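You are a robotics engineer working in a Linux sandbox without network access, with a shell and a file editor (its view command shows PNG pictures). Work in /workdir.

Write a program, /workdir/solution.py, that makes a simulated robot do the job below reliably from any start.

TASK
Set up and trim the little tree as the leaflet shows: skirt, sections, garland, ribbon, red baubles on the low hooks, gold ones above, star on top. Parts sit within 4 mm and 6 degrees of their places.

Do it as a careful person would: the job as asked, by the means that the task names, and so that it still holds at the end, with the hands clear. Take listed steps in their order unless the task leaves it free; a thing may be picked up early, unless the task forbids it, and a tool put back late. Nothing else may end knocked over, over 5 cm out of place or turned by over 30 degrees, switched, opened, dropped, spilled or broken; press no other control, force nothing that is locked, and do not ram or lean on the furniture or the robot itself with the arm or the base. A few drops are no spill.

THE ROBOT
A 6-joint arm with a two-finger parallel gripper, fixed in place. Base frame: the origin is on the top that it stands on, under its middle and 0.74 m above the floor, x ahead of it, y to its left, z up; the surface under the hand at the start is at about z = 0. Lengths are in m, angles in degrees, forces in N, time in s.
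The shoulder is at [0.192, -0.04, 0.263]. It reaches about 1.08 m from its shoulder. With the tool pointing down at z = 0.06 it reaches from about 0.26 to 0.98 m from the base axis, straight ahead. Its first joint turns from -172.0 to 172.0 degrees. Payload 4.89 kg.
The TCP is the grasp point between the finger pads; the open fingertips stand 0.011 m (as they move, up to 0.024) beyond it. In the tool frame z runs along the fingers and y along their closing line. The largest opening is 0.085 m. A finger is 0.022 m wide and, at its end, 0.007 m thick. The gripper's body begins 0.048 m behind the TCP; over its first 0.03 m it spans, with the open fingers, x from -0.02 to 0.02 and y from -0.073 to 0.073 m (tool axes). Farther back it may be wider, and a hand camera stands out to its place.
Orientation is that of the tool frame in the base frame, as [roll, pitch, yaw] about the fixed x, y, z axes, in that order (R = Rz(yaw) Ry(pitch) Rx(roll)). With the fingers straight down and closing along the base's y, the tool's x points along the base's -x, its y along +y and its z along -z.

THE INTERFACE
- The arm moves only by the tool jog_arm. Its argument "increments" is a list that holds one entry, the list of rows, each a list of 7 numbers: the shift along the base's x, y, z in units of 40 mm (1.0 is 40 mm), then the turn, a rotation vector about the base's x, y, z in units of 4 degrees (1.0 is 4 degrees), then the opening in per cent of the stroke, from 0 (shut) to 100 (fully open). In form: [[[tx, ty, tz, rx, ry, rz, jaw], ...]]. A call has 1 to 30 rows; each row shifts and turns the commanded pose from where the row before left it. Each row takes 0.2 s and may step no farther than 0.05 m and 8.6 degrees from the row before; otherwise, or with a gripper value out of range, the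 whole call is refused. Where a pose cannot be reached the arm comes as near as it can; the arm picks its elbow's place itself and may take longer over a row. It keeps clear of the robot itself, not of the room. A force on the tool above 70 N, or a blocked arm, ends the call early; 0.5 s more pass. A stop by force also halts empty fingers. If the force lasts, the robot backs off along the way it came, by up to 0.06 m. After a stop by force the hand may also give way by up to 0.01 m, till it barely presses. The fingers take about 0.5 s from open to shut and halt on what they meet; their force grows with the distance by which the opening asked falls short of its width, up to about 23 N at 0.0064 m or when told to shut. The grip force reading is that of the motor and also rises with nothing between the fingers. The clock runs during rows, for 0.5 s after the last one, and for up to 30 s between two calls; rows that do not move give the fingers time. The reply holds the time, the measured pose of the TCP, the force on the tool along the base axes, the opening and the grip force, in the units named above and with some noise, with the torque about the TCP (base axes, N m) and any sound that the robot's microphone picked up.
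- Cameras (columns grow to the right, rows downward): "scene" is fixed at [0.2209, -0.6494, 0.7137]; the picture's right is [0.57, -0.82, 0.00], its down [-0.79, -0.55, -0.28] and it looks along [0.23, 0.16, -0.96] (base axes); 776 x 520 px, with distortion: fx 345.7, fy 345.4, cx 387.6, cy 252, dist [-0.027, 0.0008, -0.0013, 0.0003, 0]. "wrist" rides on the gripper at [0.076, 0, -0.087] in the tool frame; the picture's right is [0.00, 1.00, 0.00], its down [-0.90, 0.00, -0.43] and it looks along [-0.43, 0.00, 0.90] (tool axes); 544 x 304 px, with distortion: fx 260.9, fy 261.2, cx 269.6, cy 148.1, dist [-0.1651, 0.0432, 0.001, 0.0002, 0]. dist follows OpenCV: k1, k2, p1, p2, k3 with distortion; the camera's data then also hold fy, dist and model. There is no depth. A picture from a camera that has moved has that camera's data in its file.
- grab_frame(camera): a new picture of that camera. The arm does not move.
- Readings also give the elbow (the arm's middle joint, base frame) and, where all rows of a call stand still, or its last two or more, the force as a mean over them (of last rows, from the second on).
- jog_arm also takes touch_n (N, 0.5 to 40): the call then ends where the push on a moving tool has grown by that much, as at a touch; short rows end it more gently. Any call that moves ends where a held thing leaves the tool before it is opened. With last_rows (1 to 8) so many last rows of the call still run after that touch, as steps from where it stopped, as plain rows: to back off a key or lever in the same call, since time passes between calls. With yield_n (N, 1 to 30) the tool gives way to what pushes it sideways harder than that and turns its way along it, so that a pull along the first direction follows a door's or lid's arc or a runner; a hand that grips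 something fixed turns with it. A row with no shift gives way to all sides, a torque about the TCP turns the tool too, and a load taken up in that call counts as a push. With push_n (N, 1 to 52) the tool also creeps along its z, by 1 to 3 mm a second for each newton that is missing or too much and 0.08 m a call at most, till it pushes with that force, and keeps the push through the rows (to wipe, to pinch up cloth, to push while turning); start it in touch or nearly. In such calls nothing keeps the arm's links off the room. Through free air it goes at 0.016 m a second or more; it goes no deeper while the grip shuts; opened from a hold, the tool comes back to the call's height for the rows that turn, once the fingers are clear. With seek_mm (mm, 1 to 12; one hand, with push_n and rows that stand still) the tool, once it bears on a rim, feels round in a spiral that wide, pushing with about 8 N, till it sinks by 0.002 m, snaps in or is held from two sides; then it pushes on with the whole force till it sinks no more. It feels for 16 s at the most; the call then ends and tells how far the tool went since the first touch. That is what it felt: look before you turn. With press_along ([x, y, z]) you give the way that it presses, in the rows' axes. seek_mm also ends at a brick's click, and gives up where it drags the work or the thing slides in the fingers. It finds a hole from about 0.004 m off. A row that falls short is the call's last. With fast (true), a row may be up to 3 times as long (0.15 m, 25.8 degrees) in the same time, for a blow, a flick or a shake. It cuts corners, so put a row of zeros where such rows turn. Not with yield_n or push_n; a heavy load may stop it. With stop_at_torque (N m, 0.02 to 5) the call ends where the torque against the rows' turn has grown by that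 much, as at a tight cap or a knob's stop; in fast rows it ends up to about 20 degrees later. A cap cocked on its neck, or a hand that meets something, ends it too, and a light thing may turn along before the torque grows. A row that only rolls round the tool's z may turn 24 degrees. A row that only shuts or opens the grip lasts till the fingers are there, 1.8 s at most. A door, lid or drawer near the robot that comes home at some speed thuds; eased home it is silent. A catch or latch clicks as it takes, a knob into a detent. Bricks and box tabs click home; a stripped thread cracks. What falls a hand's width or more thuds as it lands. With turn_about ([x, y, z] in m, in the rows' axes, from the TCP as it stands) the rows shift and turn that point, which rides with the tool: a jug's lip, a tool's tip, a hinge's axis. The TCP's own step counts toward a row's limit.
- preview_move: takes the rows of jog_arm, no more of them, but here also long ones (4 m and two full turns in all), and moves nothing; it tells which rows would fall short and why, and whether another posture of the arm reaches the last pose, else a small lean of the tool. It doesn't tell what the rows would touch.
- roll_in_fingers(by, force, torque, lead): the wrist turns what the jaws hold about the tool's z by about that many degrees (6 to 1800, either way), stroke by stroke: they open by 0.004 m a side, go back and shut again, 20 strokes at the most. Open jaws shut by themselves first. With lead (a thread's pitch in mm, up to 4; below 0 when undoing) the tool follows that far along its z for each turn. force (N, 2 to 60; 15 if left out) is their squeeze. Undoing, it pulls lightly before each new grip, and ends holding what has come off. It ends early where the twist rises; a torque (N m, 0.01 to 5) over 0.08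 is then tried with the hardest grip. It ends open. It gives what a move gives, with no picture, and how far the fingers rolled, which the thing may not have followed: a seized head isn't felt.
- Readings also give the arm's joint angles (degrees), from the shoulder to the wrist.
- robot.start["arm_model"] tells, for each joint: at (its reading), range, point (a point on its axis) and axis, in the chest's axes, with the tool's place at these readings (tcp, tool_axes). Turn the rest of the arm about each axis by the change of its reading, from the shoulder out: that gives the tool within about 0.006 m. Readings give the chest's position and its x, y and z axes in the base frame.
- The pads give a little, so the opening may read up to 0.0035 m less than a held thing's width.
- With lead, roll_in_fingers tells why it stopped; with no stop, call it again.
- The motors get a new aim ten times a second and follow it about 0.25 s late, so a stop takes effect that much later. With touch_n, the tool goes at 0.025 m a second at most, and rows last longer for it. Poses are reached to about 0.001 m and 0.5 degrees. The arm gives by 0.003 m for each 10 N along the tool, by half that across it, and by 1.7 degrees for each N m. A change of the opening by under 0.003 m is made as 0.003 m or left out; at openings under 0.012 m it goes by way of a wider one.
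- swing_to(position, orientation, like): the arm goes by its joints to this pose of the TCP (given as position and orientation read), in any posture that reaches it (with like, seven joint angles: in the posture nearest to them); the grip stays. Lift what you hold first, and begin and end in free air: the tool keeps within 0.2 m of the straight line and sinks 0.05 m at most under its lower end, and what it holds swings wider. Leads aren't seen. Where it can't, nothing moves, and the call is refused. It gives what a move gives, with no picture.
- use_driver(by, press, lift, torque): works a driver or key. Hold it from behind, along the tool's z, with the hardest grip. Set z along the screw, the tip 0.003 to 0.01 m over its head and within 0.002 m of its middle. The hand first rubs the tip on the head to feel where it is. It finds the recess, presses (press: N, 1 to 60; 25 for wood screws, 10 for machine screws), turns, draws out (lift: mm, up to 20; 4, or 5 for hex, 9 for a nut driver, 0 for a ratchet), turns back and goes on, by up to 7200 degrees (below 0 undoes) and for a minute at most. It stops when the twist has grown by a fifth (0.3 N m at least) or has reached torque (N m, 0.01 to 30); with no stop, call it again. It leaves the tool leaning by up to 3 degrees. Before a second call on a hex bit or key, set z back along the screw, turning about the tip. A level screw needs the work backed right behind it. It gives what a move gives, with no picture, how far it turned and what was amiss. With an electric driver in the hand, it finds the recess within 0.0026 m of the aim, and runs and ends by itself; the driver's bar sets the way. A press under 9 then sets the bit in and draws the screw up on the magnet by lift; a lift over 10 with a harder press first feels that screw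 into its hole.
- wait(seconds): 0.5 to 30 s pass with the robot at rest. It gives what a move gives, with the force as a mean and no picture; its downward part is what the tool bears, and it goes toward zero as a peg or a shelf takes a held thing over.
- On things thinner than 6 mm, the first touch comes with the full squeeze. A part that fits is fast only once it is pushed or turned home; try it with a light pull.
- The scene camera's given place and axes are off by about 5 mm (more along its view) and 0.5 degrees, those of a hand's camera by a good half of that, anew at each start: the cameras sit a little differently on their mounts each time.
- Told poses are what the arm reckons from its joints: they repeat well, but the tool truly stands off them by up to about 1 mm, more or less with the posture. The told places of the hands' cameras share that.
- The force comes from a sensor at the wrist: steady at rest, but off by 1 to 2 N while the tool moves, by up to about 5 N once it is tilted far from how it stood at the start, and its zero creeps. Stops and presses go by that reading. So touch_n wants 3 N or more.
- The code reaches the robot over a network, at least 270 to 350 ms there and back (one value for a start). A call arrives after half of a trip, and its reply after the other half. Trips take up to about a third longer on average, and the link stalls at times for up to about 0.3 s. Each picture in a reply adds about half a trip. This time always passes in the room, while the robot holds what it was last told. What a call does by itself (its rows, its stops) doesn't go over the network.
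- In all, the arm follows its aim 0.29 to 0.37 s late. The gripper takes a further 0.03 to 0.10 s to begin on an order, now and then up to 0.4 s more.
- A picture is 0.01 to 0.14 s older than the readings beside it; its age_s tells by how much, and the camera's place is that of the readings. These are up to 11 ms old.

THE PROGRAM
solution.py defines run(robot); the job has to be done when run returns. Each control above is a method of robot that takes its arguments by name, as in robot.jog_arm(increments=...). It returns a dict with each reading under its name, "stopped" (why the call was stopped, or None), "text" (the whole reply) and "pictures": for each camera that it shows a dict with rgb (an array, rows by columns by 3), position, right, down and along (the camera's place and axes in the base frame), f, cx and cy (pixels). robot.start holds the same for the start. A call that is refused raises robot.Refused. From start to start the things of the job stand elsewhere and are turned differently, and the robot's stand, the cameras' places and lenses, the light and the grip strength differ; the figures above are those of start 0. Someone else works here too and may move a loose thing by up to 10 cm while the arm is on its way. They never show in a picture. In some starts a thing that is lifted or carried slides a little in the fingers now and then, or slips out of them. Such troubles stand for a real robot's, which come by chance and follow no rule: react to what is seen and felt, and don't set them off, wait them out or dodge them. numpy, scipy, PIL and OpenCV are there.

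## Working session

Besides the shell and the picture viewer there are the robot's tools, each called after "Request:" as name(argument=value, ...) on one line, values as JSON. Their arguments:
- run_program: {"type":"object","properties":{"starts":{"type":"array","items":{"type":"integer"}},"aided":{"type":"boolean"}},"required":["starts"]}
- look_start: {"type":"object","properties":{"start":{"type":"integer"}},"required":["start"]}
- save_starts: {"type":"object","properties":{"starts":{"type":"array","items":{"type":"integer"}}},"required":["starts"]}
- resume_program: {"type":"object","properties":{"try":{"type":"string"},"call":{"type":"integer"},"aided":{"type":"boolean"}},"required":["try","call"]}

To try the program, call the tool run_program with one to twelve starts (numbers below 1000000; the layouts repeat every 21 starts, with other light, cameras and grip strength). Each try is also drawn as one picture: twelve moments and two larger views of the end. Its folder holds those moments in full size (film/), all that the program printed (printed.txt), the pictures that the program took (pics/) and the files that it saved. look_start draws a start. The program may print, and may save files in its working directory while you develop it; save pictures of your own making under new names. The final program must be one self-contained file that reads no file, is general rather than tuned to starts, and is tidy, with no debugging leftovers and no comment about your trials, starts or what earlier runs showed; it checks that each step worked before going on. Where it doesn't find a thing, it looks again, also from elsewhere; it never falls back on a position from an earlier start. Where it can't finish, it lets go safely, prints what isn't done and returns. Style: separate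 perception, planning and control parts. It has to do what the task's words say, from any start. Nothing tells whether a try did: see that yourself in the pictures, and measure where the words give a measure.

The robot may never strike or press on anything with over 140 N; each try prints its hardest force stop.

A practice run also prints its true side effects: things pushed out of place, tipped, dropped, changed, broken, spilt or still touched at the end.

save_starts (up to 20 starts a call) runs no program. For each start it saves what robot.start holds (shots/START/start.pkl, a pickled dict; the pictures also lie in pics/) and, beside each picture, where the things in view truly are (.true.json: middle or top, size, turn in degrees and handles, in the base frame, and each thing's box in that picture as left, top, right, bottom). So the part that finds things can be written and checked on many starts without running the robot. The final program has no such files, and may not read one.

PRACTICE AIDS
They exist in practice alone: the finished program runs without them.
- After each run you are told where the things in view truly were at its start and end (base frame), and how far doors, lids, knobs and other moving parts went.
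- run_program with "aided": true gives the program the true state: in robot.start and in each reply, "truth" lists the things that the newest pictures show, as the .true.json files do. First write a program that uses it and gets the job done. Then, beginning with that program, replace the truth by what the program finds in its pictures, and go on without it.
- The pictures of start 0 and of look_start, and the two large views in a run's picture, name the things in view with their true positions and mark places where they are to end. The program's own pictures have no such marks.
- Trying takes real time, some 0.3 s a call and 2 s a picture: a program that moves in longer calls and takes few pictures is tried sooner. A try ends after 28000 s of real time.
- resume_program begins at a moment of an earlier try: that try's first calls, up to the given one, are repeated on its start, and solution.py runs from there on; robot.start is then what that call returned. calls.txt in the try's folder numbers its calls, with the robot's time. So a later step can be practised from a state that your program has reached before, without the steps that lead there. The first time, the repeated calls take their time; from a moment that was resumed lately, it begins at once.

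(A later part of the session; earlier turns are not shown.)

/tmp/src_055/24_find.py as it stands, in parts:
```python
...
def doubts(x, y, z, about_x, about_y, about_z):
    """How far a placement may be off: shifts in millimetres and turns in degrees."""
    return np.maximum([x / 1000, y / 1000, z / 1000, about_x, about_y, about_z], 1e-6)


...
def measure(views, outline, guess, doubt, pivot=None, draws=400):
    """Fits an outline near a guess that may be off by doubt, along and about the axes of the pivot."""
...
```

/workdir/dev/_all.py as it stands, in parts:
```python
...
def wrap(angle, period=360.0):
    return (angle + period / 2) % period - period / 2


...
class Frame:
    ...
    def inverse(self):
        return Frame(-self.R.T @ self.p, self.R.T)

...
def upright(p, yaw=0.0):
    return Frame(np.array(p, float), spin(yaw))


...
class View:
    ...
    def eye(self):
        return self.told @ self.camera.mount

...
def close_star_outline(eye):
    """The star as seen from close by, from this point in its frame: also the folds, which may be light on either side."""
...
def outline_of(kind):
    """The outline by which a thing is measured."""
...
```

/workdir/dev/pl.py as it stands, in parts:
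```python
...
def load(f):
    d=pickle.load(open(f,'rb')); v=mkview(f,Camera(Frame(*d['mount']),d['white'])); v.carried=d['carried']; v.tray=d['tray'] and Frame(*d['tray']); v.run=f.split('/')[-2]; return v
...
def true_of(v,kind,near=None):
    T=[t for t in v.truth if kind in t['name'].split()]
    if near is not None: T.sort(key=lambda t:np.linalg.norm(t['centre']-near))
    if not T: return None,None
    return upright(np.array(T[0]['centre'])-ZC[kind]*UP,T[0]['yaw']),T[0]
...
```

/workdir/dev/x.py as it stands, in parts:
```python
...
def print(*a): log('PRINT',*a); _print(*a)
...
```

View /workdir/view/a.png

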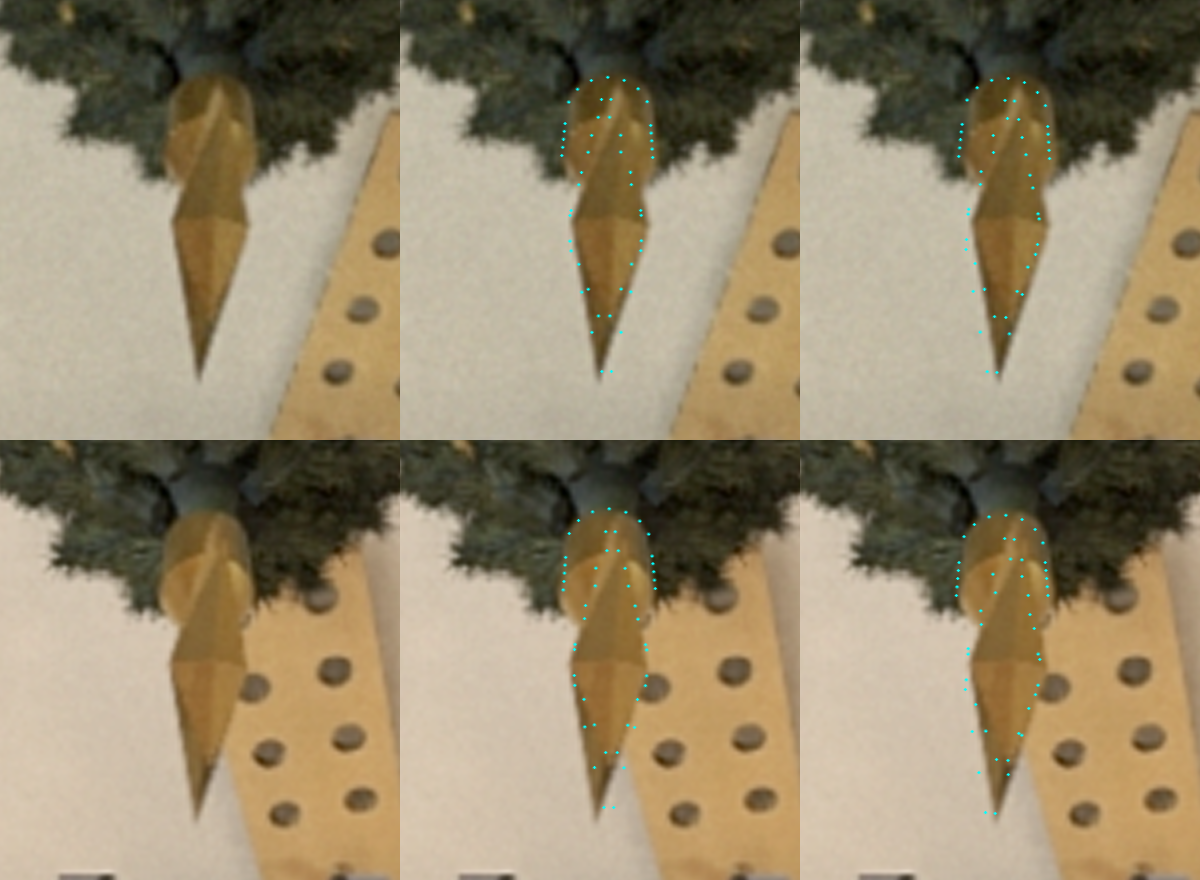

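```bash
cd /workdir && cat src/20_view.py
```

```text
# ======================================================================================
# Perception
# ======================================================================================

DARK, LIGHT, RED, GOLD = range(4)        # the colour cues of a picture


@dataclass
class Camera:
    """What is known of the wrist camera beyond its data: how it sits on its mount, and its colour cast."""
    mount: Frame = Frame(np.zeros(3))
    white: np.ndarray = None


@dataclass(frozen=True)
class Outline:
    """Points of a thing, in its own frame, at which pictures show an edge or a wire."""
    points: np.ndarray
    tangents: np.ndarray
    inward: np.ndarray     # towards the coloured side; zero where that is on the tangent's left
    blunt: np.ndarray      # sine of half the angle between the faces that meet there
    radius: np.ndarray     # of the rounded body about the point
    cue: np.ndarray
    wire: np.ndarray       # true where the body is seen as one thin line

    def __add__(self, other):
        return Outline(*map(np.concatenate, zip(vars(self).values(), vars(other).values())))

    def __getitem__(self, which):
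        return Outline(*(column[which] for column in vars(self).values()))

    def moved(self, frame):
        return replace(self, points=frame(self.points), tangents=self.tangents @ frame.R.T, inward=self.inward @ frame.R.T)


def edge(points, tangents, cue, radius=0.0, inward=np.zeros(3), blunt=0.0, wire=False):
    points, tangents, inward = np.broadcast_arrays(np.asarray(points, float), unit(np.asarray(tangents, float)), inward)
    inward = unit(inward - np.sum(inward * tangents, 1, keepdims=True) * tangents) if inward.any() else inward
    return Outline(points, tangents, inward, *(np.full(len(points), v) for v in (blunt, radius, cue, wire)))


def line(a, b, count, cue, **options):
    return edge(np.linspace(a, b, 2 * count + 1)[1::2], np.subtract(b, a), cue, **options)


def circle(r, z, count, cue, inward=(0.0, 0.0), **options):
    """A level circle; inward is given as radius and height."""
    around = np.linspace(0, 360, count, endpoint=False)
    return edge(r * heading(around) + z * UP, heading(around + 90), cue,
                inward=inward[0] * heading(around) + inward[1] * UP, **options)


def both_sides(outline):
    return outline + replace(outline, tangents=-outline.tangents)


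def ball(centre, radius, count, cue):
    return edge([centre], all_round(count), cue, radius)


def around(outline, count):
    """An outline repeated evenly about the vertical."""
    return reduce(Outline.__add__, [outline.moved(turned(spin(360 * k / count))) for k in range(count)])


class View:
    """One picture of the wrist camera."""
    CONTRAST = 0.1         # of a cue across an edge that counts as seen

    def __init__(self, picture, hand, gap, camera):
        self.data, self.hand, self.gap, self.camera = picture, hand, gap, camera
        self.told = Frame(np.array(picture["position"], float),
                          np.column_stack([picture[axis] for axis in ("right", "down", "along")]))
        self.rgb = cv2.GaussianBlur(picture["rgb"].astype(np.float32), (0, 0), 0.6)
        if camera.white is None:
            camera.white = self.table_colour()
        r, g, b = np.moveaxis(self.rgb / camera.white.astype(np.float32), 2, 0)
        light = 0.5 * np.log(r + 60)
        gold = 1.4 * (np.minimum(1.5 * g - 0.5 * r, 2.2 * r - 1.2 * g) - b - 3) / (g + b + 45)
        self.cues = np.stack([-light, light, (r - g) / (r + g + 30), np.maximum(gold, -0.05)])
        self.cues[:, self.finger_mask(gap)] = np.nan

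    @property
    def eye(self):
        return self.told @ self.camera.mount

    def table_colour(self):
        """The hue of the pale, unclipped pixels, most of which show the table."""
        pixels = self.rgb.reshape(-1, 3)
        pale = pixels[(pixels.min(1) > 0.6 * pixels.max(1)) & (pixels.max(1) < 248) & (pixels.min(1) > 90)]
        return np.median(pale / pale.mean(1, keepdims=True), 0) if len(pale) > 500 else np.ones(3)

    def finger_mask(self, gap):
        mask = np.zeros(self.rgb.shape[:2], np.uint8)
        for corners in finger_blocks(gap):
            points = (self.eye.inverse() @ self.hand)(corners)
            cv2.fillConvexPoly(mask, cv2.convexHull(np.round(self.pixels(points)).astype(np.int32)), 1)
        return cv2.dilate(mask, np.ones((3, 3), np.uint8)) > 0

    def without(self, parts):
        """The same view with the balls of these baubles blanked out."""
        mask = np.zeros(self.rgb.shape[:2], np.uint8)
        for part in parts:
            points = self.eye.inverse()(part.middle + (BALL_RADIUS + 0.002) * all_round(60))
            if points[:, 2].min() > 0.02:
                cv2.fillConvexPoly(mask, cv2.convexHull(np.round(self.pixels(points)).astype(np.int32)), 1)
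        view = copy(self)
        view.cues = np.where(mask, np.nan, self.cues)
        return view

    def pixels(self, points):
        """Where points, given in the camera's frame, appear."""
        data = self.data
        k1, k2, p1, p2, k3 = data.get("dist", np.zeros(5))
        depth = np.maximum(points[..., 2], 1e-3)
        x, y = points[..., 0] / depth, points[..., 1] / depth
        r2 = np.minimum(x * x + y * y, 3.0)
        scale = 1 + r2 * (k1 + r2 * (k2 + r2 * k3))
        u = x * scale + 2 * p1 * x * y + p2 * (r2 + 2 * x * x)
        v = y * scale + 2 * p2 * x * y + p1 * (r2 + 2 * y * y)
        return np.stack([data["f"] * u + data["cx"], data.get("fy", data["f"]) * v + data["cy"]], -1)

    def rays(self, pixels):
        """The directions, in the base frame, in which these pixels look."""
        points = np.column_stack([np.zeros((len(pixels), 2)), np.ones(len(pixels))])
        for _ in range(20):
            points[:, :2] += (pixels - self.pixels(points)) / self.data["f"]
        return unit(points) @ self.eye.R.T

    def sample(self, cue, pixels):
        """Cue values at these pixels; NaN outside the picture and on the fingers."""
        where = [np.broadcast_to(cue, pixels.shape[:-1]), pixels[..., 1], pixels[..., 0]]
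        return ndimage.map_coordinates(self.cues, where, order=1, cval=np.nan)

    def contour(self, outline, p, R):
        """For placements in the camera's frame: the contour's points, their pixels, and the outward pixels per metre."""
        back = np.swapaxes(R, -1, -2)
        points = outline.points @ back + p[..., None, :]
        out = np.cross(outline.tangents @ back, points)
        out /= np.linalg.norm(out, axis=-1, keepdims=True) + 1e-12
        facing = np.sum(out * (outline.inward @ back), -1)
        out[facing > 0] *= -1
        points = points + out * np.where(outline.wire, 0, outline.radius)[:, None]
        pixels = self.pixels(points)
        outward = (self.pixels(points + 1e-4 * out) - pixels) / 1e-4 + 1e-9
        pixels[np.abs(facing) < outline.blunt] = -1e4
        return points, pixels, outward

    def contrast(self, outline, pixels, outward, span, shifts):
        """How well the picture shows each point, compared across span pixels, at these shifts outwards."""
        normals = unit(outward)[..., None, :]
        centres = pixels[..., None, :] + shifts[:, None] * normals
        half_width = (np.linalg.norm(outward, axis=-1) * outline.radius * outline.wire)[..., None]
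        across = (half_width + np.asarray(span)[..., None])[..., None] * normals
        inner, outer = (self.sample(outline.cue[:, None], centres + side * across) for side in (-1, 1))
        if not outline.wire.any():
            return inner - outer
        ridge = self.sample(outline.cue[:, None], centres) - np.maximum(inner, outer)
        return np.where(outline.wire[:, None], ridge / np.clip(half_width / 2.5, 0.3, 1), inner - outer)

    def scores(self, outline, p, R, slack):
        """For many placements that may be off by slack: the summed likeness of the points in view, and their number."""
        eye = self.eye
        _, pixels, outward = self.contour(outline, (p - eye.p) @ eye.R, eye.R.T @ R)
        shifts = np.array([-1.2, 0.0, 1.2] if np.any(outline.wire & (outline.radius < 0.002)) else [0.0])
        contrast = self.contrast(outline, pixels, outward, 1.5 + slack * np.linalg.norm(outward, axis=-1), shifts).max(-1)
        return np.nansum(np.clip(contrast / (2 * self.CONTRAST), -0.5, 1), -1), np.isfinite(contrast).sum(-1)

    def edges(self, outline, frame, reach):
        """Seeks each point's edge across the contour of a thing placed in the camera's frame, within reach pixels."""
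        points, pixels, outward = self.contour(outline, frame.p, frame.R)
        shifts = np.arange(-1.5 * reach - 1, 1.5 * reach + 1.1, 0.5)
        contrast = self.contrast(outline, pixels, outward, 1.5, shifts)
        in_view = np.isfinite(contrast[:, np.abs(shifts) <= 1.5]).all(1)
        before, peak, after = contrast[:, :-2], contrast[:, 1:-1], contrast[:, 2:]
        merit = np.where((peak > before) & (peak >= after), peak, 0) * np.exp(-0.5 * (shifts[1:-1] / reach) ** 2)
        best = np.arange(len(points)), merit.argmax(1)
        found = in_view & (merit[best] > 0)
        before, peak, after = before[best][found], peak[best][found], after[best][found]
        shift = shifts[1:-1][best[1]][found] + 0.25 * (after - before) / (2 * peak - before - after)
        normals = unit(outward[found])
        return Edges(frame.inverse()(points[found]), pixels[found] + shift[:, None] * normals, normals,
                     np.tanh(np.maximum(peak / self.CONTRAST - 0.3, 0) / 1.5),
                     (np.eye(4)[outline.cue] * ~outline.wire[:, None])[found], int(in_view.sum()))


@dataclass(frozen=True)
class Edges:
    points: np.ndarray     # in the thing's frame
    pixels: np.ndarray     # where their edges were found
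    normals: np.ndarray
    weights: np.ndarray
    bleeds: np.ndarray     # marks the cue whose bleeding across edges shifts them
    sought: int


def adjust(sightings, placements, doubt, reach, start=0.0):
    """Fits outlines to pictures.

    sightings are pairs of view and outline; placements(x) gives the frame of each in its camera.
    doubt tells how far each unknown may be from zero. Returns the unknowns, and for each sighting
    how many points were found in their places and how many were in view.
    """
    n, bleeding = len(doubt), 0.5
    x = np.append(start / doubt, np.zeros(4))

    def misses(x):
        return np.concatenate([np.sum((view.pixels(frame(e.points)) - e.pixels) * e.normals, 1) + e.bleeds @ x[n:] * bleeding
                               for (view, _), frame, e in zip(sightings, placements(x[:n] * doubt), edges)])

    for reach in np.append(np.geomspace(max(reach, 1.5), 1.5, 4), 1.5):
        edges = [view.edges(outline, frame, reach) for (view, outline), frame in zip(sightings, placements(x[:n] * doubt))]
        miss, strength = misses(x), np.concatenate([e.weights for e in edges])
        slope = np.column_stack([(misses(x + 0.01 * axis) - miss) / 0.01 for axis in np.eye(len(x))])
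        step = np.zeros(len(x))
        for scale in np.geomspace(reach, reach / 3, 5):
            weight = 2 * strength / (1 + ((miss + slope @ step) / scale) ** 2) ** 2
            normal = slope.T @ (weight[:, None] * slope) + np.eye(len(x))
            step = -np.linalg.solve(normal, slope.T @ (weight * miss) + x)
        x = x + step
    hits = np.split(strength * (np.abs(miss + slope @ step) < 1.2), np.cumsum([len(e.weights) for e in edges])[:-1])
    counts = np.array([(hit.sum(), e.sought) for hit, e in zip(hits, edges)])
    return x[:n] * doubt, counts


def nudge(x):
    """A small displacement: three shifts and three turns."""
    return Frame(np.array(x[:3], float), turn(x[3:]))
```

```bash
cd /workdir && sed -n 1,75p src/24_find.py; grep -n "close_star_outline" -B6 -A8 src/24_find.py | sed -n 1,70p
```

```text
@dataclass(frozen=True)
class Fix:
    """Where a thing was measured, and how well."""
    frame: Frame
    hits: float            # points of its outline found in their places
    sought: float          # points in view

    @property
    def share(self):
        return self.hits / max(self.sought, 1)

    @property
    def merit(self):
        """Like the share, but a fix that rests on few points counts for less."""
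        return self.hits / (self.sought + 20)


def best_of(fixes):
    return max(fixes, key=lambda fix: fix.merit, default=None)


def doubts(x, y, z, about_x, about_y, about_z):
    """How far a placement may be off: shifts in millimetres and turns in degrees."""
    return np.maximum([x / 1000, y / 1000, z / 1000, about_x, about_y, about_z], 1e-6)


def likeness(views, outline, p, R, slack):
    """For many placements, how like the outline the pictures are there (1 at most)."""
    total, seen = np.zeros(len(p)), np.zeros(len(p))
    for view in views:
        pixels = view.pixels(view.eye.inverse()(p))
        near = np.flatnonzero(np.all(np.abs(pixels / view.rgb.shape[1::-1] - 0.5) < 0.75, 1))
        for chunk in np.array_split(near, 1 + len(near) // 2000):
            score, count = view.scores(outline, p[chunk], R[chunk], slack)
            total[chunk] += score
            seen[chunk] += count
    return total / (seen + 0.25 * len(outline.points))


def measure(views, outline, guess, doubt, pivot=None, draws=400):
    """Fits an outline near a guess that may be off by doubt, along and about the axes of the pivot."""
    pivot = pivot or guess
    local = pivot.inverse() @ guess
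    trials = np.random.default_rng(0).normal(size=(draws, 6))
    turns = turn(trials[:, 3:] * doubt[3:])
    merit = likeness(views, outline, pivot(trials[:, :3] * doubt[:3] + turns @ local.p), pivot.R @ turns @ local.R, 0.001)
    merit -= 0.004 * np.sum(trials ** 2, 1)
    fixes = []
    for start in [np.zeros(6), *trials[np.argsort(-merit)[:3]] * doubt]:
        x, counts = adjust([(view, outline) for view in views],
                           lambda x: [view.eye.inverse() @ pivot @ nudge(x) @ local for view in views], doubt, 4, start)
        hits, sought = counts.sum(0)
        fixes.append((hits - 0.5 * np.sum((x / doubt) ** 2), Fix(pivot @ nudge(x) @ local, hits, sought)))
    return max(fixes, key=lambda item: item[0])[1]


def table_grid(centre, radius, step):
    """Points at the height of the centre."""
    axis = np.arange(-radius, radius + step / 2, step)
    offsets = np.stack(np.meshgrid(axis, axis, 0.0), -1).reshape(-1, 3)
    points = centre + offsets[np.linalg.norm(offsets, axis=1) <= radius]
    return points[np.all((points[:, :2] > WORK_LOW) & (points[:, :2] < WORK_HIGH), 1)]


def placements(points, frames):
    """Each of the frames set at each of the points."""
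    p, R = stacked(frames)
    return (points[None] + p[:, None]).reshape(-1, 3), np.repeat(R, len(points), 0)


def peaks(views, outline, p, R, slack, count):
    """Those of many placements, apart from each other, at which the pictures are most like an outline."""
    merit, found = likeness(views, outline, p, R, slack), []
194-    part, closing, outline = view.hand @ held, view.hand.R[:, 1], outline_of(kind)
195-    across = unit(np.cross(closing, part.R[:, 2]))
196-    pivot = Frame(view.hand([0, 0, fingertip(view.gap) - 0.005]), np.column_stack([across, closing, np.cross(across, closing)]))
197-    if kind in BAUBLES:
198-        pivot, doubt = Frame(part(BALL_RADIUS * UP), pivot.R), doubts(1.4, 0.4, 1.4, 4, 4, 3)
199-    elif kind == "star":
200:        outline, doubt = close_star_outline(part.inverse()(view.eye.p)), doubts(1, 0.5, 1.5, 0.7, 4, 2 * wider)
201-    else:
202-        doubt = doubts(1.5, 0.7, 1.5, 2, 5, 2) if kind in RINGS else doubts(1.5, 0.5, 1.5, 0.7, 3, 3)
203-    fix = measure([view], outline, part, doubt * [wider, 1, wider, 1, wider, 1], pivot, int(400 * wider ** 2))
204-    return replace(fix, frame=view.hand.inverse() @ fix.frame)
205-
206-
207-def measure_held(view, kind, held):
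208-    """Where a part sits in the hand, given where it sat. A large slide or swing counts only if it fits clearly better."""
```

```bash
cd /workdir && sed -n 186,214p src/24_find.py; cat > /tmp/t32.py <<'EOF'
exec(open('/workdir/dev/pl.py').read())
fs=sorted(glob.glob('/workdir/runs/05[0156]_*/p*_star_stack_check_place.pkl')+glob.glob('/workdir/runs/04[0-3]_*/p*_star_stack_check_place.pkl'))
R=[]
for f in fs:
    v=load(f); T,t=true_of(v,'star')
    if T is None or abs(T.p[2]-0.294)>0.003: continue
    P=v.parts['star'].frame; row=[]
    for off in (0,5,-5):
        G=upright(P.p,P.yaw+wrap(T.yaw-P.yaw,180)+off)
        a=measure([v],outline_of('star'),G,doubts(1.5,1.5,1,0,0,3))
        b=measure([v],close_star_outline(G.inverse()(v.eye.p)),G,doubts(1.5,1.5,1,0,0,5))
        c=measure([v],close_star_outline(b.frame.inverse()(v.eye.p)),b.frame,doubts(1,1,1,0,0,3))
        row+=[wrap(x.frame.yaw-T.yaw,180) for x in (a,b,c)]
    R.append(row+[a.share,b.share,c.share])
R=np.array(R); print(len(R)); print(np.round(np.sqrt((R[:,:9]**2).mean(0)),1)); print(np.round(np.abs(R[:,:9]).max(0),1)); print(np.round(np.percentile(R[:,9:],[0,10,50],axis=0),2))
EOF
python3 /tmp/t32.py
```

```text
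def support(views, outline, frame):
    """How well the pictures bear out an outline in a given place."""
    _, counts = adjust([(view, outline) for view in views], lambda _: [view.eye.inverse() @ frame for view in views], np.ones(0), 1.5)
    return Fix(frame, *counts.sum(0))


def fit_held(view, kind, held, wider):
    """Fits a part in the hand near where it sat. It can slide and turn only as the pads allow."""
    part, closing, outline = view.hand @ held, view.hand.R[:, 1], outline_of(kind)
    across = unit(np.cross(closing, part.R[:, 2]))
    pivot = Frame(view.hand([0, 0, fingertip(view.gap) - 0.005]), np.column_stack([across, closing, np.cross(across, closing)]))
    if kind in BAUBLES:
        pivot, doubt = Frame(part(BALL_RADIUS * UP), pivot.R), doubts(1.4, 0.4, 1.4, 4, 4, 3)
    elif kind == "star":
        outline, doubt = close_star_outline(part.inverse()(view.eye.p)), doubts(1, 0.5, 1.5, 0.7, 4, 2 * wider)
    else:
        doubt = doubts(1.5, 0.7, 1.5, 2, 5, 2) if kind in RINGS else doubts(1.5, 0.5, 1.5, 0.7, 3, 3)
    fix = measure([view], outline, part, doubt * [wider, 1, wider, 1, wider, 1], pivot, int(400 * wider ** 2))
    return replace(fix, frame=view.hand.inverse() @ fix.frame)


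def measure_held(view, kind, held):
    """Where a part sits in the hand, given where it sat. A large slide or swing counts only if it fits clearly better."""
    near, far = (fit_held(view, kind, held, wider) for wider in (1.0, 3.0))
    if kind == "star":
        near, far = (fit_held(view, kind, fix.frame, 0.7) for fix in (near, far))
        return far if far.merit > max(1.17 * near.merit, 0.13) else near
    return far if far.hits > 2 * near.hits + 2 else near

50
[1.  0.5 0.5 3.8 0.6 0.5 3.6 0.7 0.6]
[2.6 1.9 2.  6.2 1.7 1.5 6.5 2.5 2.2]
[[0.19 0.16 0.16]
 [0.25 0.18 0.18]
 [0.32 0.22 0.22]]
```

```bash
cd /workdir && head -c 600 runs/056_start2121/calls.txt; ls runs/056_start2121 | grep -v pkl; cat > solution.py <<'EOF'
def run(robot):
    print(robot.start["text"])
EOF
```

```text
1 1.8 s jog_arm
2 2.3 s preview_move
3 7.3 s jog_arm
4 7.6 s grab_frame
5 8.3 s preview_move
6 11.7 s jog_arm
7 13.1 s wait
8 13.4 s grab_frame
9 14.0 s preview_move
10 17.6 s jog_arm
11 18.1 s grab_frame
12 43.7 s preview_move
13 50.2 s jog_arm
14 50.6 s grab_frame
15 51.2 s preview_move
16 54.0 s jog_arm
17 54.3 s grab_frame
18 55.2 s preview_move
19 58.9 s jog_arm
20 59.2 s grab_frame
21 59.9 s preview_move
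22 64.0 s jog_arm
23 64.4 s grab_frame
24 65.1 s preview_move
25 69.2 s jog_arm
26 69.6 s grab_frame
27 70.3 s preview_move
28 73.7 s jog_arm
29 74.1 s grab_frame
30 88.2 s preview_move
calls.txt
film
film.png
log.txt
pics
printed.txt
solution.py
```

Request:
resume_program(try="056_start2121", call=101, aided=true)

```text
start 2121: the program ran to its end; ended at 270 s after 0 calls; force stops 0; side effects: none; picture: runs/057_start2121/film.png
truly, at the start (base frame, m): little tree stand middle [0.369, -0.496, 0.047], turned 82.0 degrees; mini red bauble middle [0.247, -0.433, 0.034], turned 110.0 degrees; mini red bauble middle [0.231, -0.39, 0.034], turned 110.0 degrees; large tree section middle [0.298, -0.888, 0.047], turned 93.0 degrees; mini red bauble middle [0.216, -0.346, 0.034], turned 110.0 degrees; mini red bauble middle [0.2, -0.303, 0.034], turned 110.0 degrees; small tree section middle [0.47, -0.042, 0.05], turned 102.0 degrees; mini gold bauble middle [0.204, -0.449, 0.034], turned 110.0 degrees; mini gold bauble middle [0.188, -0.405, 0.034], turned 110.0 degrees; wired bead garland middle [0.204, -0.636, 0.005], turned 84.0 degrees; mini gold bauble middle [0.172, -0.362, 0.034], turned 110.0 degrees; mini gold bauble middle [0.157, -0.319, 0.034], turned 110.0 degrees; middle tree section middle [0.419, -0.277, 0.044], turned 91.0 degrees; wired ribbon hoop middle [0.302, -0.06, 0.009], turned 53.0 degrees; star topper middle [0.161, -0.264, 0.049], turned 110.0 degrees; little tree skirt middle [0.388, -0.665, 0.022], turned 84.0 degrees
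truly, at the end (base frame, m): mini red bauble middle [0.247, -0.433, 0.034], turned 110.0 degrees; mini red bauble middle [0.231, -0.39, 0.034], turned 110.0 degrees; large tree section middle [0.369, -0.496, 0.117], turned 120.0 degrees; mini red bauble middle [0.216, -0.346, 0.034], turned 110.0 degrees; mini red bauble middle [0.2, -0.303, 0.034], turned 110.0 degrees; mini gold bauble middle [0.204, -0.449, 0.034], turned 110.0 degrees; mini gold bauble middle [0.188, -0.405, 0.034], turned 110.0 degrees; wired bead garland middle [0.37, -0.495, 0.11], turned -157.0 degrees; mini gold bauble middle [0.172, -0.362, 0.034], turned 110.0 degrees; mini gold bauble middle [0.157, -0.319, 0.034], turned 110.0 degrees; middle tree section middle [0.419, -0.277, 0.044], turned 91.0 degrees; wired ribbon hoop middle [0.302, -0.06, 0.009], turned 53.0 degrees; star topper middle [0.161, -0.264, 0.049], turned 110.0 degrees; little tree skirt middle [0.368, -0.495, 0.023], turned 88.0 degrees; bauble holder middle [0.194, -0.354, 0.014], turned 110.0 degrees
t: 269.8
position: [0.3717, -0.4976, 0.231]
orientation: [179.8, -0.1, -0.1]
wrist_force: [-0.2, -0.2, -0.2]
moment: [0.0, -0.06, 0.01]
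finger_gap: 0.0207
grasp_force: 0.1
joint angles: [-71.1, 17.9, 0.0, 101.9, 120.0, 90.0, 108.9]
elbow: [0.109, -0.1209, 0.6678]
joints allow a turn about the tool's z of: [60.0, -280.0]
chest position: [0.0001, 0.0002, 0.263]
chest axes: [[1.0, 0.0, 0.0], [0.0, 1.0, 0.0], [0.0, 0.0, 1.0]]
```

```bash
cd /workdir && cat dev/mk.sh && wc -l src/*.py && cat src/28_scene.py
```

```text
#!/bin/bash
cd /workdir; cat src/*.py "$@" > solution.py; python3 -m py_compile solution.py
    18 src/00_head.py
   275 src/10_geom.py
   230 src/20_view.py
   108 src/22_outlines.py
   233 src/24_find.py
    37 src/26_leaflet.py
   187 src/28_scene.py
   335 src/30_plan.py
   293 src/35_grips.py
    92 src/40_arm.py
   308 src/50_worker.py
   274 src/55_job.py
  2390 total


LEAST_SHARE = {"stand": 0.45, "skirt": 0.4, "large": 0.15, "middle": 0.15, "small": 0.16, "garland": 0.35,
               "ribbon": 0.2, "tray": 0.25, "red": 0.25, "gold": 0.25, "star": 0.1, "tree": 0.26, "tipped": 0.34,
               "loop": 0.25, "fallen ball": 0.58, "fallen star": 0.33, "distant ball": 0.48, "distant star": 0.2}
LEAST_HITS = {"tipped": 28, "loop": 9, "fallen ball": 30, "distant ball": 14}
EVERYWHERE = np.append(WORK_LOW + WORK_HIGH, 0) / 2, np.linalg.norm(WORK_HIGH - WORK_LOW) / 2      # centre and radius


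def convincing(fix, what):
    return fix is not None and fix.hits > LEAST_HITS.get(what, 4) and fix.share > LEAST_SHARE[what]


def calibrate(sightings):
    """Fits the camera's seat on its mount to round parts, each given with views from several sides.

    Moves the parts to where they were measured, and returns the least share of any view of the first one.
    """
    pairs = [(view, k, part) for k, (part, views) in enumerate(sightings) for view in views]

    def frames(x):
        shifts = x[6:].reshape(-1, 2) @ np.eye(2, 3)
        return [part.frame.shifted(shift) for (part, _), shift in zip(sightings, shifts)]

    doubt = np.append(doubts(3, 3, 3, 0.5, 0.5, 0.5), [0.004] * 2 * len(sightings))
    x, counts = adjust([(view, outline_of(part.kind)) for view, _, part in pairs],
                       lambda x: [(view.told @ nudge(x[:6])).inverse() @ frames(x)[k] for view, k, _ in pairs], doubt, 6)
    pairs[0][0].camera.mount = nudge(x[:6])
    for (part, _), frame in zip(sightings, frames(x)):
        part.frame = frame
    return min(hits / max(sought, 1) for hits, sought in counts[:len(sightings[0][1])])


class Scene:
    """Where the things of the job are, as far as the pictures have shown."""

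    def __init__(self):
        self.parts = {kind: Part(kind + " section" * (kind in SECTIONS), kind)
                      for kind in ("skirt", "stand") + SECTIONS + RINGS}
        for k, pocket in enumerate(POCKETS):
            kind = BAUBLES[k // 4]
            self.parts[f"{kind} {k % 4 + 1}"] = Part(f"{kind} bauble {k % 4 + 1}", kind, seat=Frame(pocket))
        self.parts["star"] = Part("star", "star", seat=Frame(TRAY_STAR))
        self.tray = self.leaflet = None
        self.places = []       # where parts have stood, and so there is table top

    def of_kind(self, *kinds):
        return [part for part in self.parts.values() if part.kind in kinds]

    def others(self, part):
        return [other for other in self.parts.values() if other is not part and other.frame is not None]

    @property
    def in_pockets(self):
        return [part for part in self.of_kind(*BAUBLES) if part.seat is not None]

    def hung_on(self, section):
        return [part for part in self.of_kind(*BAUBLES) if part.hook is not None and TIER[part.kind] == section.kind]

    def let_fall(self, part, point):
        """Takes a part to have fallen from this point on to whatever is below."""
        body = part_spheres(part.kind)
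        height = np.max(Relief(self.others(part), self.tray)(point + body[:, :3]) + body[:, 3] - body[:, 2])
        part.frame, part.astray = upright([*point[:2], np.clip(height, 0, max(point[2], 0))]), True

    def accept(self, part, fix, what=None):
        """Takes a fix for the place of a part if it is convincing, and tells whether it was."""
        if convincing(fix, what or part.kind):
            part.frame, part.astray = fix.frame, False
            return True
        return False

    def vacant(self, part, points):
        """Those points of the table on which no other thing keeps a part from standing."""
        for other in self.others(part):
            if other.frame.p[2] < 0.05 and other.kind != "stand":
                points = points[np.linalg.norm((points - other.frame.p)[:, :2], axis=1) > 0.8 * other.shape.radius + 0.5 * part.shape.radius]
        return points

    def spot_level(self, part, views, centre, radius):
        """Seeks a round part that stands on the table. Tells whether it was found."""
        points = self.vacant(part, table_grid(centre * [1, 1, 0], radius, 0.006))
        unmoved = part.frame and close_in(views, part.kind, part.frame, False)
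        return self.accept(part, best_of(filter(None, [unmoved, find_level(views, part.kind, points)])))

    def spot_kit(self, views):
        """Seeks the loose parts, which stand on the table, and the tray. Tells whether all of them are known now."""
        for part in self.parts.values():
            if not part.fitted and part.kind not in TRINKETS:
                self.spot_level(part, views, *(EVERYWHERE if part.frame is None else (part.frame.p, 0.03)))
        self.spot_tray(views, *EVERYWHERE)
        return all(part.frame is not None for part in self.parts.values())

    def masked(self, part, views):
        """These views with the baubles other than this part blanked out."""
        return [view.without(other for other in self.others(part) if other.kind in BAUBLES) for view in views]

    def find_fallen(self, part, views, centre, radius, ruled_out=()):
        """The best match for a part that may lie in any way, also on other things. Of a bauble only the ball is sought."""
        points = table_grid(centre * [1, 1, 0], radius, 0.004 if part.kind in TRINKETS else 0.006)
        for place in ruled_out:
            points = points[np.linalg.norm((points - place)[:, :2], axis=1) > 0.025]
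        relief = Relief(self.others(part), self.tray)
        if part.kind in TRINKETS:
            points[:, 2] = Relief([other for other in self.others(part) if other.frame.p[2] < 0.003], self.tray)(points)
            return find_star(views, points, relief) if part.kind == "star" else find_ball(views, part.kind, points, relief)
        if part.kind == "small" and convincing(tipped := find_tipped(views, self.vacant(part, points)), "tipped"):
            return tipped
        level = find_level(views, part.kind, self.vacant(part, points))
        fixes = [find_propped(views, part.kind, points, relief)] if radius < 0.3 else []
        if level:
            fixes += [replace(level, hits=1.2 * level.hits), close_in(views, part.kind, level.frame, True)]
        if level and part.kind == "ribbon":
            fixes.append(close_in(views, part.kind, level.frame @ RIBBON_INVERTED, False))
        if part.kind == "ribbon":
            fixes.append(find_on_edge(views, self.vacant(part, points)))
        return best_of(filter(None, fixes))

    def spot_fallen(self, part, views):
        """Seeks a part that may lie in any way, in close views. If it lies off their middle, it stays astray."""
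        before, views = part.middle, self.masked(part, views)
        what = {"red": "fallen ball", "gold": "fallen ball", "star": "fallen star"}.get(part.kind)
        if not self.accept(part, self.find_fallen(part, views, before, 0.13), what):
            return False
        aside = np.linalg.norm(part.middle - before) > 0.02
        part.astray = aside or part.kind in BAUBLES
        return aside or not part.astray or self.accept(part, find_loop(views, part.middle), "loop")

    def glimpse(self, part, views, centre, radius, ruled_out):
        """Seeks a lost part, or the tray that it is in, from afar. Tells whether something like it was seen."""
        if part.seat is not None:
            return self.spot_tray(views, centre, radius)
        what = {"red": "distant ball", "gold": "distant ball", "star": "distant star"}.get(part.kind)
        seen = self.accept(part, self.find_fallen(part, self.masked(part, views), centre, radius, ruled_out), what)
        part.astray = True
        return seen

    def spot_tray(self, views, centre, radius):
        """Seeks the tray, which tells where the parts in it are. Tells whether it was found."""
        outline = tray_outline(self.in_pockets)
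        fix = self.tray and measure(views, outline, self.tray, doubts(3, 3, 0, 0, 0, 2))
        if not convincing(fix, "tray"):
            fix = find_tray(views, outline, centre * [1, 1, 0], radius)
        if convincing(fix, "tray"):
            self.tray = fix.frame
            for part in self.parts.values():
                if part.seat is not None:
                    part.frame = self.tray @ part.seat
        return convincing(fix, "tray")

    def spot_tree(self, views):
        """Seeks the tree by its foot. If it has clearly been moved, notes it and tells so."""
        foot, what = (self.parts["skirt"], "tree") if self.parts["skirt"].fitted else (self.parts["stand"], "stand")
        near = close_in(views, foot.kind, foot.frame, False)
        far = find_level(views, foot.kind, table_grid(foot.frame.p, 0.13, 0.006))
        fix = far if far and far.hits > 1.5 * near.hits else near
        shift = (fix.frame.p - foot.frame.p) * [1, 1, 0]
        if not convincing(fix, what) or np.linalg.norm(shift) < 0.004:
            return False
        for part in self.parts.values():
            if part.fitted:
                part.frame = part.frame.shifted(shift)
        return True

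    def refine(self, part, views):
        """Measures a resting part where it is taken to be. Tells whether it is there."""
        if part.tipped:
            return self.accept(part, measure_tipped(views, part.frame))
        pivot, turning = Frame(part.middle, part.frame.R), 2 * bool(part.shape.period)
        if part.kind in BAUBLES:
            doubt = doubts(1, 1, 0.7, 3, 3, 4) if part.astray else doubts(1, 1, 0.7, 0.7, 0.7, 1.5)
        elif part.seat is not None:
            doubt = doubts(0.7, 0.7, 0, 0, 0, 2)
        elif part.frame.on_table:
            doubt = doubts(2, 2, 0, 0, 0, turning)
        else:
            doubt = doubts(1.5, 1.5, 1.5, 2, 2, turning)
        return self.accept(part, measure(views, outline_of(part.kind), part.frame, doubt, pivot))

    def confirm(self, part, *views):
        """Measures a part that should be in its place on the tree. Tells whether it is there."""
        if part.kind in BAUBLES:
            return self.accept(part, measure_hanging(*views, part.kind, part.frame))
        if part.shape.hook:
            return self.accept(part, measure_section(views, trimmed_outline(part, self.hung_on(part)), part.frame))
        doubt = doubts(4, 4, 1, 2, 2, 0) if part.kind in RINGS else doubts(1.5, 1.5, 1, 0, 0, 3 * bool(part.shape.period))
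        return self.accept(part, measure(views, outline_of(part.kind), part.frame, doubt))
```

```bash
cd /workdir && cat src/55_job.py
```

```text
class Job(Worker):
    """The steps of the leaflet."""
    ORDER = ("stand", "skirt", "large", "garland", "middle", "ribbon", "small", "red", "gold", "star")
    RING_SLACK = 0.002         # a ring that lies further off the trunk's axis is pushed to the middle
    HOOK_SLACK = 1.8           # a section that is turned by less counts as not turned
    ANGLE_SLACK = 4.5          # a bauble that leans further, or a star that is turned further, is put on again

    def __init__(self, robot):
        super().__init__(robot)
        self.tried = Counter()     # how often each pair of bauble and hook has been taken up

    @property
    def tree(self):
        """The foot of the tree, turned like the large section."""
        return upright(self.scene.parts["stand"].frame.p * [1, 1, 0], self.scene.parts["large"].frame.yaw)

    def next_kind(self):
        return next((kind for kind in self.ORDER if not all(part.fitted for part in self.scene.of_kind(kind))), None)

    def build(self):
        """Works through the steps, taking each up again after a trouble."""
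        tries, trouble = Counter(), None
        while kind := self.next_kind():
            tries.update([kind, (kind, trouble)])
            if tries[kind] > 4 + 3 * len(self.scene.of_kind(kind)) or (trouble and tries[kind, trouble] > 3):
                raise Failure("the same step keeps failing")
            try:
                if trouble:
                    self.free_hand()
                    self.check_tree()
                self.fit(kind)
                trouble = None
            except Failure as failure:
                trouble = str(failure)
                print(f"Trouble: {trouble}.")

    def fit(self, kind):
        part = self.scene.of_kind(kind)[0]
        if kind == "stand":
            self.survey()
        elif kind in BAUBLES:
            self.hang(kind)
        elif kind in RINGS:
            self.lay_ring(part)
        elif kind == "star":
            self.align_hooks()
            self.check_baubles()
            self.crown(part)
        else:
            if part.astray and kind in RING_UNDER:
                self.uncover_ring(part)
            self.stack(part)

    def free_hand(self):
        self.withdraw()
        if self.carried:
            self.put_back()

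    def stand_back(self):
        """Leaves the hand empty and well clear of the tree."""
        with suppress(Failure):
            self.free_hand()
        if self.scene.parts["stand"].fitted:
            with suppress(Failure):
                self.look_at(self.tree(0.2 * UP), 0.45, 90, 20)

    # --- Checks ---

    def check_tree(self):
        """Takes note if the tree has been moved."""
        for _ in range(2 * self.scene.parts["stand"].fitted):
            if not self.scene.spot_tree([self.look_at(self.tree.p, 0.36, yaw, 25, True) for yaw in (0, 180)]):
                return

    def check_place(self, part, view=None):
        """Makes sure that a part is in its place on the tree, in a view at hand or else from several sides."""
        part.fitted = (view is not None and self.scene.confirm(part, view)) or any(
            self.scene.confirm(part, self.look_at(*stance)) for stance in checking_views(part, self.tree.p))
        if not part.fitted:
            part.astray, part.hook = True, None
            raise Failure(f"the {part.name} is not in its place")

    def check_bauble(self, part):
        """Makes sure that a bauble hangs on its hook, which may have turned with its section. Tells how far it leans."""
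        section = self.scene.parts[TIER[part.kind]]
        view = self.look_at(*checking_views(part, self.tree.p)[0])
        part.fitted = self.scene.confirm(part, view)
        if not part.fitted:
            self.measure_hooks(part.hook, section)
            view = self.look_at(*checking_views(part, self.tree.p)[0])
            self.check_place(part, view)
        return measure_lean(view, part.kind, hung_frame(section, part.hook))

    def check_baubles(self):
        for part in sorted(self.scene.of_kind(*BAUBLES), key=lambda part: bearing(part.frame.p - self.tree.p)):
            self.check_bauble(part)

    def measure_hooks(self, hook, *sections):
        """Measures how sections on the tree are turned, looking at a hook of the first one. A turn is checked by a new look."""
        for _ in range(3):
            notch, outward = hook_notch(sections[0], hook)
            view, before = self.look_at(notch, 0.22, bearing(outward), 5), [section.frame.yaw for section in sections]
            for section in sections:
                self.check_place(section, view)
                for part in self.scene.hung_on(section):
                    part.frame = hung_frame(section, part.hook)
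            if all(abs(wrap(section.frame.yaw - yaw)) < self.HOOK_SLACK for section, yaw in zip(sections, before)):
                return

    # --- Steps ---

    def bring_to_tree(self, part):
        scene, tree = self.scene, self.tree
        self.locate(part)
        if part.kind == "large":
            tree = min((upright(tree.p, yaw) for yaw in np.arange(0, 90, 10.0)),
                       key=lambda tree: trimming_cost(tree, scene.of_kind(*TRINKETS), scene.tray, scene.leaflet))
        if part.frame.on_table:
            scene.places.append(part.frame.p)
        grips, entries = grips_for(part.kind), stacking_entries(part.kind, tree)
        choice = self.choose_grip(part, grips, entries)
        if choice is None and part.kind == "star":
            self.shift(part, entries)
            self.locate(part)
            choice = self.choose_grip(part, grips, entries)
        return self.fetch(part, choice, entries)

    def stack(self, part):
        """Slides a part on to the peg of the one below. Where it meets the peg's top, it is measured anew and tried aside."""
        entry, hover = self.bring_to_tree(part), part.shape.sleeve + 0.012
        self.go([self.hand_for(entry[0])], 0.005)
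        for shift in [*np.zeros((2, 3)), *(0.004 * heading(np.arange(0, 360, 60)))]:
            seated = self.hand_for(entry[-1]).shifted(shift)
            self.go([seated.raised(hover)], 0.005)
            short = self.feel(seated.raised(-0.012), 12) - 0.012
            if -0.0055 < short < 0.013:
                break
            self.go([Frame(self.arm.pose.p + (hover - short) * UP, seated.R)], 0.005)
            if short < 0:
                raise Failure(f"there is nothing under the {part.name}")
            self.gauge()
        else:
            raise Failure(f"the {part.name} does not slide home")
        self.let_go(self.grip.sink + short * (short > 0.003))
        part.frame = upright(self.tree(part.shape.seat * UP), part.frame.yaw)
        self.check_place(part)

    def crown(self, star):
        """Sets the star on top, in line with the hooks."""
        for _ in range(3):
            self.stack(star)
            if abs(wrap(star.frame.yaw - self.tree.yaw, 90)) < self.ANGLE_SLACK:
                return

    def lay_ring(self, part):
        """Lays a ring round the trunk."""
        entry = self.bring_to_tree(part)
        seated = self.hand_for(entry[-1])
        self.go([self.hand_for(entry[0]), seated.raised(0.01)], 0.01)
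        self.feel(seated, 4)
        self.let_go()
        part.frame = upright(self.tree(part.shape.seat * UP), part.frame.yaw)
        self.centre_ring(part)

    def uncover_ring(self, section):
        """Makes sure that a section that went astray has not upset the ring that it is to cover."""
        self.locate(section)
        if section.tipped or section.middle[2] > KINDS["large"].seat:
            self.shift(section, stacking_entries(section.kind, self.tree))
        self.centre_ring(self.scene.parts[RING_UNDER[section.kind]])

    def centre_ring(self, part):
        """Measures a ring on the tree, and pushes it to the middle if it lies aside."""
        radius, height = RING_RIM[part.kind]
        part.fitted = False
        off = self.ring_offset(part)
        for _ in range(3):
            if np.linalg.norm(off) > self.RING_SLACK:
                self.push(self.tree.p + radius * unit(off) + (part.shape.seat + height) * UP, -unit(off), np.linalg.norm(off))
                off = self.ring_offset(part)
        if np.linalg.norm(off) > 0.0035:
            raise Failure(f"the {part.name} does not stay in the middle")
        part.fitted = True

    def ring_offset(self, part):
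        """How far a ring lies off the tree's axis, as seen from opposite sides."""
        for yaws in ((0, 180), (90, -90)):
            views = [self.look_at(part.frame.p, 0.16 + part.shape.radius, yaw, 0, True) for yaw in yaws]
            if self.scene.confirm(part, *views):
                return (part.middle - self.tree.p) * [1, 1, 0]
        part.astray = True
        raise Failure(f"the {part.name} is not in its place")

    def hang(self, kind):
        """Hangs one more bauble of a kind, straight. One that cannot be taken the right way is first set down elsewhere."""
        scene, section = self.scene, self.scene.parts[TIER[kind]]
        loose = [part for part in scene.of_kind(kind) if not part.fitted]
        for part in loose:
            if part.hook is not None:
                return self.check_bauble(part)
            if part.astray:
                self.locate(part)
        free = [k for k in range(4) if k not in [part.hook for part in scene.hung_on(section)]]
        _, part, hook = min(plan_hanging(loose, section, free, self.obstacles(*loose)),
                            key=lambda option: option[0] + 1.5 * self.tried[option[1:]])
        self.tried[part, hook] += 1
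        self.measure_hooks(hook, section)
        self.locate(part)
        entries = hanging_entries(section, hook)
        choice = self.choose_grip(part, hanging_grips(part, entries, self.obstacles(part)), entries)
        if choice is None:
            return self.shift(part, entries)
        for _ in range(3):
            self.take(part, choice)
            self.hook_on(section, hook)
            choice = abs(self.check_bauble(part)) > self.ANGLE_SLACK and self.choose_grip(part, grips_for(kind), entries)
            if not choice:
                return

    def hook_on(self, section, hook):
        """Puts the carried bauble on a hook."""
        part = self.carried
        entry = self.bring(lambda: eased_entries(hanging_entries(section, hook), self.grip, self.planned, self.obstacles()))
        threading = [self.hand_for(frame) for frame in entry]
        try:
            self.go(threading, 0.004)
            self.let_go()
        finally:
            if self.carried:
                self.go(threading[1::-1], 0.004)
            else:
                part.frame, part.hook = hung_frame(section, hook), hook

    def shift(self, part, entries):
        """Sets a part down where it can be taken for one of these entries.

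        If there is no other way to get it, it may brush past baubles that hang over it.
        """
        scene = self.scene
        pockets = [scene.tray(pocket) for pocket in free_pockets([other for other in scene.in_pockets if other is not part])]
        hanging = [other for other in scene.hung_on(scene.parts["large"]) if other is not part]
        for brushed, rests in product(([], hanging), resting_entries(part, pockets, scene.places, entries, self.obstacles(part))):
            if choice := self.choose_grip(part, spare_grips(part), rests, brushed):
                break
        rest = self.fetch(part, choice, rests)
        self.go([self.hand_for(rest[0])], 0.005)
        self.feel(self.hand_for(rest[-1].raised(-0.008)), 4)
        self.let_go()

    def align_hooks(self):
        """Turns the middle section by one of its hooks till these stand over those of the large one."""
        large, middle = self.scene.parts["large"], self.scene.parts["middle"]
        for pushes in range(4):
            hook = round((45 - middle.frame.yaw) / 90) % 4
            self.measure_hooks(hook, middle, large)
            off = wrap(middle.frame.yaw - large.frame.yaw, 90)
            if abs(off) < self.HOOK_SLACK or pushes == 3:
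                return
            yaw = middle.frame.yaw + 90 * hook - off
            radius, direction = middle.shape.hook + 0.012, heading(yaw - 90 * np.sign(off))
            self.push(middle.frame.p + radius * heading(yaw) + 0.005 * UP - 0.0013 * direction, direction, radius * np.radians(abs(off)))


def run(robot):
    job = Job(robot)
    try:
        job.build()
    except Failure as trouble:
        print(f"Giving up: {trouble}.")
    job.stand_back()
    undone = [part.name for part in job.scene.parts.values() if not part.fitted]
    print("Not in place: " + ", ".join(undone) + "." if undone else "The tree is set up and trimmed.")
```

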